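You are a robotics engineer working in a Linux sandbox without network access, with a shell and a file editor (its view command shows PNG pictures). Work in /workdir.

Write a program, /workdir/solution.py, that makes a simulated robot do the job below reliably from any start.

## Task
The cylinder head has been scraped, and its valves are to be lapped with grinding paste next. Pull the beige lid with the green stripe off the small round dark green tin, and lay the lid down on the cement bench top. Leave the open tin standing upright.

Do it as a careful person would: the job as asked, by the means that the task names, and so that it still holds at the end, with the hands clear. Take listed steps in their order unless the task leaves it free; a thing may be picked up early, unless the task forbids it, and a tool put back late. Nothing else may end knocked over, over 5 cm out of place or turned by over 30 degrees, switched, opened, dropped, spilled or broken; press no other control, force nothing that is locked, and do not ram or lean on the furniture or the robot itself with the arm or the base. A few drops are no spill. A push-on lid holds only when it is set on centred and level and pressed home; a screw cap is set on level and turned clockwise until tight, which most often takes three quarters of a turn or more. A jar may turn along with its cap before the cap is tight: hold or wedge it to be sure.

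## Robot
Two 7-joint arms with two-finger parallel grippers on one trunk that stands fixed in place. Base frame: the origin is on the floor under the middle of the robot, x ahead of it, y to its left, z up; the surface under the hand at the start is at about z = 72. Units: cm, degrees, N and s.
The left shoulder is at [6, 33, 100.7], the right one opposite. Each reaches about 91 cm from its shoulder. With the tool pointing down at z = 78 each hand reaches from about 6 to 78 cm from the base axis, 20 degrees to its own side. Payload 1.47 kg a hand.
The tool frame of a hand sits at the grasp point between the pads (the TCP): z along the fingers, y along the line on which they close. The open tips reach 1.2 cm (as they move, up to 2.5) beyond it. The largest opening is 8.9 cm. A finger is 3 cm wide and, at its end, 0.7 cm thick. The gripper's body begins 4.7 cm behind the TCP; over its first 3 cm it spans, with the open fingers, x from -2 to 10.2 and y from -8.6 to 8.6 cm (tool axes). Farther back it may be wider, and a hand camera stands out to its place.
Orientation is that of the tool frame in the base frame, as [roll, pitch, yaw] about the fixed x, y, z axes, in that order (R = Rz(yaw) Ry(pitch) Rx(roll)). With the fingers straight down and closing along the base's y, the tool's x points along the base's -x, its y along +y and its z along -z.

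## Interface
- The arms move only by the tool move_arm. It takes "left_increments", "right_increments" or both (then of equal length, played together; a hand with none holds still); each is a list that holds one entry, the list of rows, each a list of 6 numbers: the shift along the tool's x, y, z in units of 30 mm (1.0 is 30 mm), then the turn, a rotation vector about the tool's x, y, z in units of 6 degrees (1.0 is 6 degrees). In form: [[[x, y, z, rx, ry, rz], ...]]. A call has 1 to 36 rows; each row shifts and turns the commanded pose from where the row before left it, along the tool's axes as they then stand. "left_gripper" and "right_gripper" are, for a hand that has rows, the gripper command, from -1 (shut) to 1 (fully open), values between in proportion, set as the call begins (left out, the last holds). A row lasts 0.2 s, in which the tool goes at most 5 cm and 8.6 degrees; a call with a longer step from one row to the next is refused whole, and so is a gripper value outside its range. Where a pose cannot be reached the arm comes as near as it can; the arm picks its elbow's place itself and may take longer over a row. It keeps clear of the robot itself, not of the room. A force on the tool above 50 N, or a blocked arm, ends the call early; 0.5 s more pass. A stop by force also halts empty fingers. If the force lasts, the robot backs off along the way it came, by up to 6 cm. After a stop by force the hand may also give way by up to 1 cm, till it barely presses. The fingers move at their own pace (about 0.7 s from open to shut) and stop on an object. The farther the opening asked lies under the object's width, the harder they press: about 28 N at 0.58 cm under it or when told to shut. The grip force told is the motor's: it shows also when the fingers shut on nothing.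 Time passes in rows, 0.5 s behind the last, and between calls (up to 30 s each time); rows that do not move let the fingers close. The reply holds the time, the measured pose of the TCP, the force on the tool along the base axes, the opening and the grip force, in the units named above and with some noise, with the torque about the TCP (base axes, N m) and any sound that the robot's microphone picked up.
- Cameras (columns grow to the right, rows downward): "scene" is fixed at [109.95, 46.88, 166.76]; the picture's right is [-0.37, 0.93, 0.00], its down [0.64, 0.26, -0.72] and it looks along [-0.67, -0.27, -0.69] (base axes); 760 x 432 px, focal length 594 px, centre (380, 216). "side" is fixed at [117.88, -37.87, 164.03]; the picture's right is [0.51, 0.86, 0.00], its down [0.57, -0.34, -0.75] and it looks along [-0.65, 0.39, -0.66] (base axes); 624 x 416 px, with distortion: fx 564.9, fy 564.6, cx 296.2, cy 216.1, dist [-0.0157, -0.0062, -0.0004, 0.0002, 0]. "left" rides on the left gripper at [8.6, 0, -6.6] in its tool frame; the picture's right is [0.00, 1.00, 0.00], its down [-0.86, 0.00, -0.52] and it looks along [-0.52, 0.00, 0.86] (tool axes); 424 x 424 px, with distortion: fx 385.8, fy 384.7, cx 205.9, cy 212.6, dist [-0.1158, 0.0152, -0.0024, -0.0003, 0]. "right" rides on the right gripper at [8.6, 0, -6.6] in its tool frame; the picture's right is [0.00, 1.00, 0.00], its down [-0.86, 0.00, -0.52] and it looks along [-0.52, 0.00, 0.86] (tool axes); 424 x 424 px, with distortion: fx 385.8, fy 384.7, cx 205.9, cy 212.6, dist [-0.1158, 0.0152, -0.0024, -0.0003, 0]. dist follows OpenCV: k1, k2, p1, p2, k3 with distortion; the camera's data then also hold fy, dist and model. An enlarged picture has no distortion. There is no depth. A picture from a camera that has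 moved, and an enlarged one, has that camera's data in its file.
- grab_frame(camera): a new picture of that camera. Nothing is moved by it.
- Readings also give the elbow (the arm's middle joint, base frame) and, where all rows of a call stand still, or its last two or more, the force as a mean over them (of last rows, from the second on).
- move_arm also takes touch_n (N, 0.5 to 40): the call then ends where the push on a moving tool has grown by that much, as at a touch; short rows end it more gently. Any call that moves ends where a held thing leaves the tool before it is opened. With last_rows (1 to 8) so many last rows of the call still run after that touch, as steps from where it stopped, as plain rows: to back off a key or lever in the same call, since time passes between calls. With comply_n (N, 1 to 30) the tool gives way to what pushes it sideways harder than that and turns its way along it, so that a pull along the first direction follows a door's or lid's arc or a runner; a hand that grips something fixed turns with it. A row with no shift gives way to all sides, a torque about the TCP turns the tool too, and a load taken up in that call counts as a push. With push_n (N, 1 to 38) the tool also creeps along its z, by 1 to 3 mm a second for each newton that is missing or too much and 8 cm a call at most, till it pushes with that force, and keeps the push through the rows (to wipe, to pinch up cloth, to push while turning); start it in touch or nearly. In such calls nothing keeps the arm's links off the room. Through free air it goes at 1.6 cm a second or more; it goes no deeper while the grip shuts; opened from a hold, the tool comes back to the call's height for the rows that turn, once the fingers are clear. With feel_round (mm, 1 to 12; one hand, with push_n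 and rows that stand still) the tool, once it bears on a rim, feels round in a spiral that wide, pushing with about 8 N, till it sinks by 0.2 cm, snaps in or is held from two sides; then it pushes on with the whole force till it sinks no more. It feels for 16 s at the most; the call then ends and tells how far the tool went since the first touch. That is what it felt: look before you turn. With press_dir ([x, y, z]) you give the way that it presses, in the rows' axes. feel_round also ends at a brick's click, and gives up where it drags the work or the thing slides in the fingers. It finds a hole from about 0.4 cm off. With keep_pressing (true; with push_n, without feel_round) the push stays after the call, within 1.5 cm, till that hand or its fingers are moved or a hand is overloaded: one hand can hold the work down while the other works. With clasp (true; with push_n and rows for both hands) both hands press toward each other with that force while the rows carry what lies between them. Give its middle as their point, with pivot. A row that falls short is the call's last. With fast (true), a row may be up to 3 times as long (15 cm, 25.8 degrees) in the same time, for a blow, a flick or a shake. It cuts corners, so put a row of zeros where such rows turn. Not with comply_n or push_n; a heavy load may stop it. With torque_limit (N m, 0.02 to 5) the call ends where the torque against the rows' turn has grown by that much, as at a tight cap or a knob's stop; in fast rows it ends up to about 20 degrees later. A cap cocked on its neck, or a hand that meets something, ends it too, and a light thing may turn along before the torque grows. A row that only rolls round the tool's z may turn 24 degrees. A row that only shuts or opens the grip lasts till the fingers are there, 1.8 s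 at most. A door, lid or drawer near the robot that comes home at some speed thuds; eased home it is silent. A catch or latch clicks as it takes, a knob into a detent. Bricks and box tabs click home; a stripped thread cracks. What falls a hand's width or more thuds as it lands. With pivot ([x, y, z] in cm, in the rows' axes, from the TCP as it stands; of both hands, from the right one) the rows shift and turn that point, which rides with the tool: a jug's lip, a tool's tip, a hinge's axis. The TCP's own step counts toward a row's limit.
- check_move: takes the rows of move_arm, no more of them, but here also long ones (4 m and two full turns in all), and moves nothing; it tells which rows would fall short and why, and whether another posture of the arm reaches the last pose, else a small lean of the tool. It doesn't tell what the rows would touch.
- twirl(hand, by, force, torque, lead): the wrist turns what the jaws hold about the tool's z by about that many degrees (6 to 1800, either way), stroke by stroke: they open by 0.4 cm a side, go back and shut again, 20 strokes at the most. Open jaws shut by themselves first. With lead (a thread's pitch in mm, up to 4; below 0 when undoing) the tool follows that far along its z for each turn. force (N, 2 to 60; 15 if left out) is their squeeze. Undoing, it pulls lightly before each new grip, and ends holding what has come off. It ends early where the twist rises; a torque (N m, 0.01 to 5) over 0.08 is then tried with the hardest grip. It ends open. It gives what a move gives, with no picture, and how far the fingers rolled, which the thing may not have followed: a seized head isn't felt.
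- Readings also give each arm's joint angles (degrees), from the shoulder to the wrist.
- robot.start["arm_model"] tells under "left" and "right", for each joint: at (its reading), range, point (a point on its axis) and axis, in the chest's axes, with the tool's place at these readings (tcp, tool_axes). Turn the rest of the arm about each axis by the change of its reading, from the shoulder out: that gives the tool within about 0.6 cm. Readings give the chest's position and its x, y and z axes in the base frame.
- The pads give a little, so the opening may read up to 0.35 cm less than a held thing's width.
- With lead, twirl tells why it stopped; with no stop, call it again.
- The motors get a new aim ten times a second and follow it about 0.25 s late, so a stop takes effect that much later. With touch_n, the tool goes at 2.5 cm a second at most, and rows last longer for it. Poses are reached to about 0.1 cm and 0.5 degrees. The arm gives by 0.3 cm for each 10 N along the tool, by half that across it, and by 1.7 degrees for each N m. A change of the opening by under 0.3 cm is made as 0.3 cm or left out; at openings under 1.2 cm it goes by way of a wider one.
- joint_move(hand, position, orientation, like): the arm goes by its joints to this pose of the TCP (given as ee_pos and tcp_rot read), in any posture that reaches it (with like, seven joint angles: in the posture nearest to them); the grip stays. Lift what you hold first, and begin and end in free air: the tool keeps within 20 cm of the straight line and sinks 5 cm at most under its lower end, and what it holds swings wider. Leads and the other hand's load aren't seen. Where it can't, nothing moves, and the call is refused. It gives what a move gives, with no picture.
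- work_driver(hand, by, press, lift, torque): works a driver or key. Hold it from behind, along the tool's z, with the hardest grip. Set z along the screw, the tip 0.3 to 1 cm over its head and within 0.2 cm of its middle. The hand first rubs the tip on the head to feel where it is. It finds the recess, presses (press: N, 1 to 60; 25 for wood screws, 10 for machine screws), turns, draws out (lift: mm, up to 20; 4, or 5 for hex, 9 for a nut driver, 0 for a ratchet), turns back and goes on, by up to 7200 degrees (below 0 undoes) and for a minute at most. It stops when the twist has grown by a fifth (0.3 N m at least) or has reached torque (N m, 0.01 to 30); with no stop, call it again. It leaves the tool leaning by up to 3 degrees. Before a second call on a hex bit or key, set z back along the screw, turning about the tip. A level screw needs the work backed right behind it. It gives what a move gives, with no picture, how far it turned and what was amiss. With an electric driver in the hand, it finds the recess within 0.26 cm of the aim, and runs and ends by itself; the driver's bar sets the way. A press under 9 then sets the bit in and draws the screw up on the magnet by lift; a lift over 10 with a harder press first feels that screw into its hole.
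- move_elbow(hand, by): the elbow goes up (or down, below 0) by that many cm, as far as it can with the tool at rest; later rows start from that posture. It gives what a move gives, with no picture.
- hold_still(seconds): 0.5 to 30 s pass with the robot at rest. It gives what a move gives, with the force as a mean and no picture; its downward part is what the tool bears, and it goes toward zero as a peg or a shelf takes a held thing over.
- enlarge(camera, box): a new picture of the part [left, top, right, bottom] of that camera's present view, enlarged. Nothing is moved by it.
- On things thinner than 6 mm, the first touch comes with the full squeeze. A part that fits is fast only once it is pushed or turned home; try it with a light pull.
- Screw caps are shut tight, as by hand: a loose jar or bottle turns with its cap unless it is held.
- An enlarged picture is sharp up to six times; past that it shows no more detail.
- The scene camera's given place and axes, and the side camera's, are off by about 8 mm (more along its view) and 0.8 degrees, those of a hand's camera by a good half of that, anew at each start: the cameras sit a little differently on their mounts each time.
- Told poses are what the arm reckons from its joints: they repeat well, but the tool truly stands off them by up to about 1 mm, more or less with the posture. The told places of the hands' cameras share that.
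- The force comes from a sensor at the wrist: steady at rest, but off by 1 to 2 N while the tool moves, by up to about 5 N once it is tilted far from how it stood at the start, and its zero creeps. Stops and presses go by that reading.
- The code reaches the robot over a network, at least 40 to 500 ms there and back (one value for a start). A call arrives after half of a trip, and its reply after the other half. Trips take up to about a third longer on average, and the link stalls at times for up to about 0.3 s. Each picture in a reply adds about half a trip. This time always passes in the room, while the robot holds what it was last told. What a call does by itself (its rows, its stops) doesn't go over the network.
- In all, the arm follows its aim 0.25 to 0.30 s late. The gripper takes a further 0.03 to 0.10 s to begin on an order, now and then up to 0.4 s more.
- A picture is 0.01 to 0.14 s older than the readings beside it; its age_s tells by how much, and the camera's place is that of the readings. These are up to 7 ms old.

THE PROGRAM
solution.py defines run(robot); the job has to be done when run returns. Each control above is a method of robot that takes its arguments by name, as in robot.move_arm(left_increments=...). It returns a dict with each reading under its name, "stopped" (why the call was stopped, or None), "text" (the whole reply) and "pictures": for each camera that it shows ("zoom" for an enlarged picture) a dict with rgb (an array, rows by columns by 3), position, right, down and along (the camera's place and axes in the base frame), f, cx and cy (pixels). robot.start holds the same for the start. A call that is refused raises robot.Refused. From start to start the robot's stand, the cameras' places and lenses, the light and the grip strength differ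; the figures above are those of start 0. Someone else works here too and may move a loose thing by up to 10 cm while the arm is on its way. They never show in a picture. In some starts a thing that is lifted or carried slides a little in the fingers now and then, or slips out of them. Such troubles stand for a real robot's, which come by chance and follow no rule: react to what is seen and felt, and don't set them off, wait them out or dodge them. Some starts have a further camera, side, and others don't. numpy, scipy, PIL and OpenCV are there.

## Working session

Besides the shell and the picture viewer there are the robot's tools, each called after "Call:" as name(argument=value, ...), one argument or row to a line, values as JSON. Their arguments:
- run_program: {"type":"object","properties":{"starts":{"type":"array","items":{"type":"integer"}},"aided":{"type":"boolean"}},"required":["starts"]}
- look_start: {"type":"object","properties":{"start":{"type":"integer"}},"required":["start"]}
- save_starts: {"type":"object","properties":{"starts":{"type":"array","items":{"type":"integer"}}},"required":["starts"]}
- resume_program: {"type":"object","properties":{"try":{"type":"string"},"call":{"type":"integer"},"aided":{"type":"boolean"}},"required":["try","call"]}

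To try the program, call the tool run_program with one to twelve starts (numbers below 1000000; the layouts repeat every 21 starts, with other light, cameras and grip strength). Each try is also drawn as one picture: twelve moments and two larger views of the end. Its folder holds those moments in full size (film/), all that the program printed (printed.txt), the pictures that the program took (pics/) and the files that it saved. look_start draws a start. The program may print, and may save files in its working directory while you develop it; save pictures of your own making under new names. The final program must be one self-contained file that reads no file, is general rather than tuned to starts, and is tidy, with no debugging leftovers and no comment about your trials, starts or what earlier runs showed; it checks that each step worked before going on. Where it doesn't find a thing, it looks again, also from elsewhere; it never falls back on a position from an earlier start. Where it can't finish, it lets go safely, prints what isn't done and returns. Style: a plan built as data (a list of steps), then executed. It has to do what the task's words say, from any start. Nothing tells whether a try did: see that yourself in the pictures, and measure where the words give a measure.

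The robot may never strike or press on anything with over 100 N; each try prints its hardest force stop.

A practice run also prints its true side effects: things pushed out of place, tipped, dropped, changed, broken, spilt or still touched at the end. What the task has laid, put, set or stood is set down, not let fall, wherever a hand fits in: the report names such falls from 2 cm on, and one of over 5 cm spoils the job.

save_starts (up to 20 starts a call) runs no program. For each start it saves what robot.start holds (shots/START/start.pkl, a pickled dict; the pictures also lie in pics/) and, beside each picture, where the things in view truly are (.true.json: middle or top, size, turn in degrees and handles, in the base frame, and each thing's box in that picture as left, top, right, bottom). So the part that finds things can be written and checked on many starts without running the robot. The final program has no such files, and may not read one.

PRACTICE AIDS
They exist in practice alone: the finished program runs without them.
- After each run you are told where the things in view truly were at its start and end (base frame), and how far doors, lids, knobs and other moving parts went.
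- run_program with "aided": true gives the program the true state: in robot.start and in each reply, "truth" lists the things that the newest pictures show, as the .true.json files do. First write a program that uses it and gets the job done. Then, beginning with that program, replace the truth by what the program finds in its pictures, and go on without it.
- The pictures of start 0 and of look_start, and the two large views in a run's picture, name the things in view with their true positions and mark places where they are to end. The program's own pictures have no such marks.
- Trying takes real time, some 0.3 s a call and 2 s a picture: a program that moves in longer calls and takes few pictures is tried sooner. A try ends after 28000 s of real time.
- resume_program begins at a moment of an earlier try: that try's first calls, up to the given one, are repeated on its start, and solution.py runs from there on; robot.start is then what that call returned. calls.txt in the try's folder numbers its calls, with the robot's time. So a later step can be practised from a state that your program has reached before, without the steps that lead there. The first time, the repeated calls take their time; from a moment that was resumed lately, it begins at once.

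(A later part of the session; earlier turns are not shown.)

Call:
run_program(
  starts=[2013,3117,4260,5381,6402,7533,8674,9715,10846,11987,13028,14159],
)

```text
start 2013: the program ran to its end; ended at 77 s after 56 calls; force stops 0; side effects: none; picture: runs/013_start2013/film.png
truly, at the start (base frame, cm): grinding paste tin middle [56.0, 1.0, 74.9], turned -90.0 degrees; cement bench top top [58.0, 1.0, 72.0], turned -90.0 degrees; large intake valve middle [46.9, 21.0, 72.8], turned -90.0 degrees; small exhaust valve middle [46.9, -19.0, 72.7], turned -90.0 degrees; paste tin lid middle [56.0, 1.0, 77.9], turned -90.0 degrees; cylinder head middle [67.5, 37.5, 77.0], turned -90.0 degrees; lapping stick middle [72.0, -29.1, 72.9], turned -90.0 degrees
truly, at the end (base frame, cm): grinding paste tin middle [56.0, 1.0, 74.9], turned -90.0 degrees; cement bench top top [58.0, 1.0, 72.0], turned -90.0 degrees; paste tin lid middle [60.0, 8.4, 72.4], turned -90.0 degrees; small exhaust valve middle [46.9, -19.0, 72.7], turned -90.0 degrees; large intake valve middle [46.9, 21.0, 72.8], turned -90.0 degrees; T-handle scraper middle [93.2, 4.9, 91.4], turned 177.0 degrees; cylinder head middle [67.5, 37.5, 77.0], turned -90.0 degrees; lapping stick middle [72.0, -29.1, 72.9], turned -90.0 degrees; cream-handled pick middle [93.5, 2.3, 91.3], turned -6.0 degrees; narrow oily rag middle [91.7, -15.4, 90.1], its own corners [[84.1, -16.5, 88.7], [91.2, -23.1, 89.6], [98.7, -14.7, 92.1], [91.3, -8.1, 91.6]], 76% lying open; small rag middle [89.8, -25.4, 89.8], its own corners [[83.7, -22.3, 89.1], [85.9, -29.7, 87.7], [95.9, -28.4, 90.9], [94.0, -20.5, 90.1]], 79% lying open; low wooden stool middle [98.2, 14.3, 81.5], turned -90.0 degrees
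Done: the lid lies on the bench and the open tin stands upright.

start 3117: the program ran to its end; ended at 80 s after 54 calls; force stops 0; side effects: none; picture: runs/013_start3117/film.png
truly, at the start (base frame, cm): grinding paste tin middle [61.0, 1.0, 74.9], turned -90.0 degrees; cement bench top top [63.0, 1.0, 72.0], turned -90.0 degrees; small exhaust valve middle [51.9, -19.0, 72.7], turned -90.0 degrees; large intake valve middle [51.9, 21.0, 72.8], turned -90.0 degrees; paste tin lid middle [61.0, 1.0, 77.9], turned -90.0 degrees; cylinder head middle [72.5, 37.5, 77.0], turned -90.0 degrees
truly, at the end (base frame, cm): grinding paste tin middle [60.9, 1.0, 74.9], turned -90.0 degrees; cement bench top top [63.0, 1.0, 72.0], turned -90.0 degrees; paste tin lid middle [65.0, 9.2, 72.4], turned -90.0 degrees; large intake valve middle [51.9, 21.0, 72.8], turned -90.0 degrees; small exhaust valve middle [51.9, -19.0, 72.7], turned -90.0 degrees; T-handle scraper middle [98.2, 4.9, 91.4], turned 177.0 degrees; cylinder head middle [72.5, 37.5, 77.0], turned -90.0 degrees; lapping stick middle [77.0, -29.1, 72.9], turned -90.0 degrees; cream-handled pick middle [98.5, 2.3, 91.3], turned -6.0 degrees; narrow oily rag middle [96.7, -15.4, 90.1], its own corners [[89.1, -16.5, 88.7], [96.2, -23.1, 89.6], [103.7, -14.7, 92.1], [96.3, -8.1, 91.6]], 76% lying open; small rag middle [94.8, -25.4, 89.8], its own corners [[88.7, -22.3, 89.1], [90.9, -29.7, 87.7], [100.9, -28.4, 90.9], [99.0, -20.5, 90.1]], 79% lying open; low wooden stool middle [103.2, 14.3, 81.5], turned -90.0 degrees
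Done: the lid lies on the bench and the open tin stands upright.

start 4260: the program ran to its end; ended at 79 s after 54 calls; force stops 0; side effects: none; picture: runs/013_start4260/film.png
truly, at the start (base frame, cm): grinding paste tin middle [56.0, 1.0, 74.9], turned -90.0 degrees; cement bench top top [58.0, 1.0, 72.0], turned -90.0 degrees; large intake valve middle [46.9, 21.0, 72.8], turned -90.0 degrees; cylinder head middle [67.5, 37.5, 77.0], turned -90.0 degrees; small exhaust valve middle [46.9, -19.0, 72.7], turned -90.0 degrees; paste tin lid middle [56.0, 1.0, 77.9], turned -90.0 degrees; lapping stick middle [72.0, -29.1, 72.9], turned -90.0 degrees
truly, at the end (base frame, cm): grinding paste tin middle [55.9, 1.0, 74.9], turned -89.0 degrees; cement bench top top [58.0, 1.0, 72.0], turned -90.0 degrees; paste tin lid middle [60.0, 9.1, 72.4], turned -90.0 degrees; large intake valve middle [46.9, 21.0, 72.8], turned -90.0 degrees; small exhaust valve middle [46.9, -19.0, 72.7], turned -90.0 degrees; split pin middle [82.7, 10.5, 72.1], turned -152.0 degrees; T-handle scraper middle [93.2, 4.9, 91.4], turned 177.0 degrees; cylinder head middle [67.5, 37.5, 77.0], turned -90.0 degrees; lapping stick middle [72.0, -29.1, 72.9], turned -90.0 degrees; cream-handled pick middle [93.5, 2.3, 91.3], turned -6.0 degrees; narrow oily rag middle [91.7, -15.4, 90.1], its own corners [[84.1, -16.5, 88.7], [91.2, -23.1, 89.6], [98.7, -14.7, 92.1], [91.3, -8.1, 91.6]], 76% lying open; low wooden stool middle [98.2, 14.3, 81.5], turned -90.0 degrees; small rag middle [89.8, -25.4, 89.8], its own corners [[83.7, -22.3, 89.1], [85.9, -29.7, 87.7], [95.9, -28.4, 90.9], [94.0, -20.5, 90.1]], 79% lying open
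Done: the lid lies on the bench and the open tin stands upright.

start 5381: the program ran to its end; ended at 79 s after 53 calls; force stops 0; side effects: none; picture: runs/013_start5381/film.png
truly, at the start (base frame, cm): grinding paste tin middle [56.0, 1.0, 74.9], turned -90.0 degrees; cement bench top top [58.0, 1.0, 72.0], turned -90.0 degrees; cylinder head middle [67.5, 37.5, 77.0], turned -90.0 degrees; small exhaust valve middle [46.9, -19.0, 72.7], turned -90.0 degrees; large intake valve middle [46.9, 21.0, 72.8], turned -90.0 degrees; paste tin lid middle [56.0, 1.0, 77.9], turned -90.0 degrees; T-handle scraper middle [93.2, 4.9, 91.4], turned 177.0 degrees; lapping stick middle [72.0, -29.1, 72.9], turned -90.0 degrees
truly, at the end (base frame, cm): grinding paste tin middle [56.1, 0.9, 74.9], turned -90.0 degrees; cement bench top top [58.0, 1.0, 72.0], turned -90.0 degrees; paste tin lid middle [59.6, 9.2, 72.4], turned -90.0 degrees; large intake valve middle [46.9, 21.0, 72.8], turned -90.0 degrees; small exhaust valve middle [46.9, -19.0, 72.7], turned -90.0 degrees; T-handle scraper middle [93.2, 4.9, 91.4], turned 177.0 degrees; cylinder head middle [67.5, 37.5, 77.0], turned -90.0 degrees; lapping stick middle [72.0, -29.1, 72.9], turned -90.0 degrees; cream-handled pick middle [93.5, 2.3, 91.3], turned -6.0 degrees; narrow oily rag middle [91.7, -15.4, 90.1], its own corners [[84.1, -16.5, 88.7], [91.2, -23.1, 89.6], [98.7, -14.7, 92.1], [91.3, -8.1, 91.6]], 76% lying open; small rag middle [89.8, -25.4, 89.8], its own corners [[83.7, -22.3, 89.1], [85.9, -29.7, 87.7], [95.9, -28.4, 90.9], [94.0, -20.5, 90.1]], 79% lying open; low wooden stool middle [98.2, 14.3, 81.5], turned -90.0 degrees
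Done: the lid lies on the bench and the open tin stands upright.

start 6402: the program ran to its end; ended at 87 s after 54 calls; force stops 0; side effects: none; picture: runs/013_start6402/film.png
truly, at the start (base frame, cm): grinding paste tin middle [56.0, 1.0, 74.9], turned -90.0 degrees; cement bench top top [58.0, 1.0, 72.0], turned -90.0 degrees; large intake valve middle [46.9, 21.0, 72.8], turned -90.0 degrees; paste tin lid middle [56.0, 1.0, 77.9], turned -90.0 degrees; cylinder head middle [67.5, 37.5, 77.0], turned -90.0 degrees; small exhaust valve middle [46.9, -19.0, 72.7], turned -90.0 degrees; T-handle scraper middle [93.2, 4.9, 91.4], turned 177.0 degrees; split pin middle [82.7, 10.5, 72.1], turned -152.0 degrees; lapping stick middle [72.0, -29.1, 72.9], turned -90.0 degrees
truly, at the end (base frame, cm): grinding paste tin middle [55.9, 1.0, 74.9], turned -90.0 degrees; cement bench top top [58.0, 1.0, 72.0], turned -90.0 degrees; paste tin lid middle [59.7, 8.9, 72.4], turned -90.0 degrees; large intake valve middle [46.9, 21.0, 72.8], turned -90.0 degrees; small exhaust valve middle [46.9, -19.0, 72.7], turned -90.0 degrees; T-handle scraper middle [93.2, 4.9, 91.4], turned 177.0 degrees; cylinder head middle [67.5, 37.5, 77.0], turned -90.0 degrees; lapping stick middle [72.0, -29.1, 72.9], turned -90.0 degrees; cream-handled pick middle [93.5, 2.3, 91.3], turned -6.0 degrees; narrow oily rag middle [91.7, -15.4, 90.1], its own corners [[84.1, -16.5, 88.7], [91.2, -23.1, 89.6], [98.7, -14.7, 92.1], [91.3, -8.1, 91.6]], 76% lying open; small rag middle [89.8, -25.4, 89.8], its own corners [[83.7, -22.3, 89.1], [85.9, -29.7, 87.7], [95.9, -28.4, 90.9], [94.0, -20.5, 90.1]], 79% lying open; low wooden stool middle [98.2, 14.3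, 81.5], turned -90.0 degrees
Done: the lid lies on the bench and the open tin stands upright.

start 7533: the program ran to its end; ended at 83 s after 54 calls; force stops 0; side effects: none; picture: runs/013_start7533/film.png
truly, at the start (base frame, cm): grinding paste tin middle [61.0, 1.0, 74.9], turned -90.0 degrees; cement bench top top [63.0, 1.0, 72.0], turned -90.0 degrees; large intake valve middle [51.9, 21.0, 72.8], turned -90.0 degrees; paste tin lid middle [61.0, 1.0, 77.9], turned -90.0 degrees; small exhaust valve middle [51.9, -19.0, 72.7], turned -90.0 degrees; cylinder head middle [72.5, 37.5, 77.0], turned -90.0 degrees; T-handle scraper middle [98.2, 4.9, 91.4], turned 177.0 degrees
truly, at the end (base frame, cm): grinding paste tin middle [60.8, 1.0, 74.9], turned -90.0 degrees; cement bench top top [63.0, 1.0, 72.0], turned -90.0 degrees; paste tin lid middle [64.6, 9.3, 72.4], turned -91.0 degrees; large intake valve middle [51.9, 21.0, 72.8], turned -90.0 degrees; small exhaust valve middle [51.9, -19.0, 72.7], turned -90.0 degrees; T-handle scraper middle [98.2, 4.9, 91.4], turned 177.0 degrees; cylinder head middle [72.5, 37.5, 77.0], turned -90.0 degrees; lapping stick middle [77.0, -29.1, 72.9], turned -90.0 degrees; cream-handled pick middle [98.5, 2.3, 91.3], turned -6.0 degrees; narrow oily rag middle [96.7, -15.4, 90.1], its own corners [[89.1, -16.5, 88.7], [96.2, -23.1, 89.6], [103.7, -14.7, 92.1], [96.3, -8.1, 91.6]], 76% lying open; small rag middle [94.8, -25.3, 89.8], its own corners [[88.7, -22.3, 89.1], [90.9, -29.7, 87.7], [100.9, -28.4, 90.9], [99.0, -20.5, 90.1]], 79% lying open; low wooden stool middle [103.2, 14.3, 81.5], turned -90.0 degrees
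Done: the lid lies on the bench and the open tin stands upright.

start 8674: the program ran to its end; ended at 76 s after 55 calls; force stops 0; side effects: none; picture: runs/013_start8674/film.png
truly, at the start (base frame, cm): grinding paste tin middle [61.0, 1.0, 74.9], turned -90.0 degrees; cement bench top top [63.0, 1.0, 72.0], turned -90.0 degrees; large intake valve middle [51.9, 21.0, 72.8], turned -90.0 degrees; paste tin lid middle [61.0, 1.0, 77.9], turned -90.0 degrees; small exhaust valve middle [51.9, -19.0, 72.7], turned -90.0 degrees; cylinder head middle [72.5, 37.5, 77.0], turned -90.0 degrees
truly, at the end (base frame, cm): grinding paste tin middle [60.7, 1.0, 74.9], turned -89.0 degrees; cement bench top top [63.0, 1.0, 72.0], turned -90.0 degrees; paste tin lid middle [68.5, 5.8, 72.4], turned -90.0 degrees; small exhaust valve middle [51.9, -19.0, 72.7], turned -90.0 degrees; split pin middle [87.7, 10.5, 72.1], turned -152.0 degrees; large intake valve middle [51.9, 21.0, 72.8], turned -90.0 degrees; T-handle scraper middle [98.2, 4.9, 91.4], turned 177.0 degrees; cream-handled pick middle [98.5, 2.3, 91.3], turned -6.0 degrees; lapping stick middle [77.0, -29.1, 72.9], turned -90.0 degrees; cylinder head middle [72.5, 37.5, 77.0], turned -90.0 degrees; low wooden stool middle [103.2, 14.3, 81.5], turned -90.0 degrees; narrow oily rag middle [96.7, -15.4, 90.1], its own corners [[89.1, -16.5, 88.7], [96.2, -23.1, 89.6], [103.7, -14.7, 92.1], [96.3, -8.1, 91.6]], 76% lying open; small rag middle [94.8, -25.4, 89.8], its own corners [[88.7, -22.3, 89.1], [90.9, -29.7, 87.7], [100.9, -28.4, 90.9], [99.0, -20.5, 90.1]], 79% lying open; engine crankcase middle [104.4, -16.3, 87.9], turned -90.0 degrees
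Done: the lid lies on the bench and the open tin stands upright.

start 9715: the program ran to its end; ended at 83 s after 53 calls; force stops 0; side effects: none; picture: runs/013_start9715/film.png
truly, at the start (base frame, cm): grinding paste tin middle [61.0, 1.0, 74.9], turned -90.0 degrees; cement bench top top [63.0, 1.0, 72.0], turned -90.0 degrees; large intake valve middle [51.9, 21.0, 72.8], turned -90.0 degrees; small exhaust valve middle [51.9, -19.0, 72.7], turned -90.0 degrees; paste tin lid middle [61.0, 1.0, 77.9], turned -90.0 degrees; cylinder head middle [72.5, 37.5, 77.0], turned -90.0 degrees
truly, at the end (base frame, cm): grinding paste tin middle [61.0, 1.0, 74.9], turned -90.0 degrees; cement bench top top [63.0, 1.0, 72.0], turned -90.0 degrees; paste tin lid middle [64.8, 8.9, 72.4], turned -90.0 degrees; large intake valve middle [51.9, 21.0, 72.8], turned -90.0 degrees; small exhaust valve middle [51.9, -19.0, 72.7], turned -90.0 degrees; T-handle scraper middle [98.2, 4.9, 91.4], turned 177.0 degrees; cylinder head middle [72.5, 37.5, 77.0], turned -90.0 degrees; lapping stick middle [77.0, -29.1, 72.9], turned -90.0 degrees; cream-handled pick middle [98.5, 2.3, 91.3], turned -6.0 degrees; narrow oily rag middle [96.7, -15.4, 90.1], its own corners [[89.1, -16.5, 88.7], [96.2, -23.1, 89.6], [103.7, -14.7, 92.1], [96.3, -8.1, 91.6]], 76% lying open; small rag middle [94.8, -25.4, 89.8], its own corners [[88.7, -22.3, 89.1], [90.9, -29.7, 87.7], [100.9, -28.4, 90.9], [99.0, -20.5, 90.1]], 79% lying open; low wooden stool middle [103.2, 14.3, 81.5], turned -90.0 degrees
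Done: the lid lies on the bench and the open tin stands upright.

start 10846: the program ran to its end; ended at 72 s after 55 calls; force stops 0; side effects: none; picture: runs/013_start10846/film.png
truly, at the start (base frame, cm): grinding paste tin middle [56.0, 1.0, 74.9], turned -90.0 degrees; cement bench top top [58.0, 1.0, 72.0], turned -90.0 degrees; small exhaust valve middle [46.9, -19.0, 72.7], turned -90.0 degrees; large intake valve middle [46.9, 21.0, 72.8], turned -90.0 degrees; lapping stick middle [72.0, -29.1, 72.9], turned -90.0 degrees; paste tin lid middle [56.0, 1.0, 77.9], turned -90.0 degrees; small rag middle [89.8, -25.4, 89.8], its own corners [[83.7, -22.3, 89.1], [85.9, -29.7, 87.7], [95.9, -28.4, 90.9], [94.0, -20.5, 90.1]], 79% lying open; cylinder head middle [67.5, 37.5, 77.0], turned -90.0 degrees; narrow oily rag middle [91.7, -15.4, 90.1], its own corners [[84.1, -16.5, 88.7], [91.2, -23.1, 89.6], [98.7, -14.7, 92.1], [91.3, -8.1, 91.6]], 76% lying open
truly, at the end (base frame, cm): grinding paste tin middle [56.0, 1.0, 74.9], turned -90.0 degrees; cement bench top top [58.0, 1.0, 72.0], turned -90.0 degrees; paste tin lid middle [62.7, 6.1, 72.4], turned -90.0 degrees; small exhaust valve middle [46.9, -19.0, 72.7], turned -90.0 degrees; large intake valve middle [46.9, 21.0, 72.8], turned -90.0 degrees; T-handle scraper middle [93.2, 4.9, 91.4], turned 177.0 degrees; cream-handled pick middle [93.5, 2.3, 91.3], turned -6.0 degrees; lapping stick middle [72.0, -29.1, 72.9], turned -90.0 degrees; cylinder head middle [67.5, 37.5, 77.0], turned -90.0 degrees; low wooden stool middle [98.2, 14.3, 81.5], turned -90.0 degrees; narrow oily rag middle [91.7, -15.4, 90.1], its own corners [[84.1, -16.5, 88.7], [91.2, -23.1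, 89.6], [98.7, -14.7, 92.1], [91.3, -8.1, 91.6]], 76% lying open; small rag middle [89.8, -25.4, 89.8], its own corners [[83.7, -22.3, 89.1], [85.9, -29.7, 87.7], [95.9, -28.4, 90.9], [94.0, -20.5, 90.1]], 79% lying open; engine crankcase middle [99.4, -16.3, 87.9], turned -90.0 degrees
Done: the lid lies on the bench and the open tin stands upright.

start 11987: the program ran to its end; ended at 81 s after 54 calls; force stops 0; side effects: none; picture: runs/013_start11987/film.png
truly, at the start (base frame, cm): grinding paste tin middle [56.0, 1.0, 74.9], turned -90.0 degrees; cement bench top top [58.0, 1.0, 72.0], turned -90.0 degrees; small exhaust valve middle [46.9, -19.0, 72.7], turned -90.0 degrees; paste tin lid middle [56.0, 1.0, 77.9], turned -90.0 degrees; lapping stick middle [72.0, -29.1, 72.9], turned -90.0 degrees; large intake valve middle [46.9, 21.0, 72.8], turned -90.0 degrees; small rag middle [89.8, -25.4, 89.8], its own corners [[83.7, -22.3, 89.1], [85.9, -29.7, 87.7], [95.9, -28.4, 90.9], [94.0, -20.5, 90.1]], 79% lying open; narrow oily rag middle [91.7, -15.4, 90.1], its own corners [[84.1, -16.5, 88.7], [91.2, -23.1, 89.6], [98.7, -14.7, 92.1], [91.3, -8.1, 91.6]], 76% lying open; T-handle scraper middle [93.2, 4.9, 91.4], turned 177.0 degrees; cylinder head middle [67.5, 37.5, 77.0], turned -90.0 degrees; cream-handled pick middle [93.5, 2.3, 91.3], turned -6.0 degrees
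truly, at the end (base frame, cm): grinding paste tin middle [56.1, 1.0, 74.9], turned -90.0 degrees; cement bench top top [58.0, 1.0, 72.0], turned -90.0 degrees; paste tin lid middle [62.9, 6.4, 72.4], turned -90.0 degrees; small exhaust valve middle [46.9, -19.0, 72.7], turned -90.0 degrees; large intake valve middle [46.9, 21.0, 72.8], turned -90.0 degrees; T-handle scraper middle [93.2, 4.9, 91.4], turned 177.0 degrees; cream-handled pick middle [93.5, 2.3, 91.3], turned -6.0 degrees; lapping stick middle [72.0, -29.1, 72.9], turned -90.0 degrees; cylinder head middle [67.5, 37.5, 77.0], turned -90.0 degrees; low wooden stool middle [98.2, 14.3, 81.5], turned -90.0 degrees; narrow oily rag middle [91.7, -15.4, 90.1], its own corners [[84.1, -16.5, 88.7], [91.2, -23.1, 89.6], [98.7, -14.7, 92.1], [91.3, -8.1, 91.6]], 76% lying open; small rag middle [89.8, -25.4, 89.8], its own corners [[83.7, -22.3, 89.1], [85.9, -29.7, 87.7], [95.9, -28.4, 90.9], [94.0, -20.5, 90.1]], 79% lying open; engine crankcase middle [99.4, -16.3, 87.9], turned -90.0 degrees
Done: the lid lies on the bench and the open tin stands upright.

start 13028: the program ran to its end; ended at 92 s after 54 calls; force stops 0; side effects: none; picture: runs/013_start13028/film.png
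truly, at the start (base frame, cm): grinding paste tin middle [56.0, 1.0, 74.9], turned -90.0 degrees; cement bench top top [58.0, 1.0, 72.0], turned -90.0 degrees; small exhaust valve middle [46.9, -19.0, 72.7], turned -90.0 degrees; paste tin lid middle [56.0, 1.0, 77.9], turned -90.0 degrees; large intake valve middle [46.9, 21.0, 72.8], turned -90.0 degrees; lapping stick middle [72.0, -29.1, 72.9], turned -90.0 degrees; cylinder head middle [67.5, 37.5, 77.0], turned -90.0 degrees; small rag middle [89.8, -25.4, 89.8], its own corners [[83.7, -22.3, 89.1], [85.9, -29.7, 87.7], [95.9, -28.4, 90.9], [94.0, -20.5, 90.1]], 79% lying open; narrow oily rag middle [91.7, -15.4, 90.1], its own corners [[84.1, -16.5, 88.7], [91.2, -23.1, 89.6], [98.7, -14.7, 92.1], [91.3, -8.1, 91.6]], 76% lying open
truly, at the end (base frame, cm): grinding paste tin middle [56.1, 1.0, 74.9], turned -91.0 degrees; cement bench top top [58.0, 1.0, 72.0], turned -90.0 degrees; paste tin lid middle [60.1, 9.3, 72.4], turned -90.0 degrees; large intake valve middle [46.9, 21.0, 72.8], turned -90.0 degrees; small exhaust valve middle [46.9, -19.0, 72.7], turned -90.0 degrees; T-handle scraper middle [93.2, 4.9, 91.4], turned 177.0 degrees; cylinder head middle [67.5, 37.5, 77.0], turned -90.0 degrees; lapping stick middle [72.0, -29.1, 72.9], turned -90.0 degrees; cream-handled pick middle [93.5, 2.3, 91.3], turned -6.0 degrees; narrow oily rag middle [91.7, -15.4, 90.1], its own corners [[84.1, -16.5, 88.7], [91.2, -23.1, 89.6], [98.7, -14.7, 92.1], [91.3, -8.1, 91.6]], 76% lying open; low wooden stool middle [98.2, 14.3, 81.5], turned -90.0 degrees; small rag middle [89.8, -25.4, 89.8], its own corners [[83.7, -22.3, 89.1], [85.9, -29.7, 87.7], [95.9, -28.4, 90.9], [94.0, -20.5, 90.1]], 79%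 lying open
Done: the lid lies on the bench and the open tin stands upright.

start 14159: the program ran to its end; ended at 94 s after 53 calls; force stops 0; side effects: none; picture: runs/013_start14159/film.png
truly, at the start (base frame, cm): grinding paste tin middle [56.0, 1.0, 74.9], turned -90.0 degrees; cement bench top top [58.0, 1.0, 72.0], turned -90.0 degrees; cylinder head middle [67.5, 37.5, 77.0], turned -90.0 degrees; large intake valve middle [46.9, 21.0, 72.8], turned -90.0 degrees; small exhaust valve middle [46.9, -19.0, 72.7], turned -90.0 degrees; paste tin lid middle [56.0, 1.0, 77.9], turned -90.0 degrees; T-handle scraper middle [93.2, 4.9, 91.4], turned 177.0 degrees; split pin middle [82.7, 10.5, 72.1], turned -152.0 degrees; cream-handled pick middle [93.5, 2.3, 91.3], turned -6.0 degrees; low wooden stool middle [98.2, 14.3, 81.5], turned -90.0 degrees; lapping stick middle [72.0, -29.1, 72.9], turned -90.0 degrees
truly, at the end (base frame, cm): grinding paste tin middle [56.0, 1.0, 74.9], turned -90.0 degrees; cement bench top top [58.0, 1.0, 72.0], turned -90.0 degrees; paste tin lid middle [59.9, 8.9, 72.4], turned -90.0 degrees; small exhaust valve middle [46.9, -19.0, 72.7], turned -90.0 degrees; large intake valve middle [46.9, 21.0, 72.8], turned -90.0 degrees; T-handle scraper middle [93.2, 4.9, 91.4], turned 177.0 degrees; cylinder head middle [67.5, 37.5, 77.0], turned -90.0 degrees; lapping stick middle [72.0, -29.1, 72.9], turned -90.0 degrees; cream-handled pick middle [93.5, 2.3, 91.3], turned -6.0 degrees; narrow oily rag middle [91.7, -15.4, 90.1], its own corners [[84.1, -16.5, 88.7], [91.2, -23.1, 89.6], [98.7, -14.7, 92.1], [91.3, -8.1, 91.6]], 76% lying open; small rag middle [89.8, -25.4, 89.8], its own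 corners [[83.7, -22.3, 89.1], [85.9, -29.7, 87.7], [95.9, -28.4, 90.9], [94.0, -20.5, 90.1]], 79% lying open; low wooden stool middle [98.2, 14.3, 81.5], turned -90.0 degrees
Done: the lid lies on the bench and the open tin stands upright.
```

```bash
cd /workdir && python - <<'E'
import glob
from PIL import Image, ImageDraw
fs=sorted(glob.glob('runs/013_start*'))
W=Image.new('RGB',(4*400,3*300))
for i,d in enumerate(fs):
    f=sorted(glob.glob(d+'/pics/*_left.png'))[-1]
    g=sorted(glob.glob(d+'/film/*.png'))[-1]
    im=Image.open(g).convert('RGB'); w,h=im.size
    im=im.crop((int(w*.2),int(h*.42),int(w*.2)+int(h*.58*4/3),h)).resize((400,300),Image.LANCZOS)
    ImageDraw.Draw(im).text((4,4),d[9:],fill='yellow')
    W.paste(im,(i%4*400,i//4*300))
W.save('ends13.png')
E
```

```text
(no output)
```

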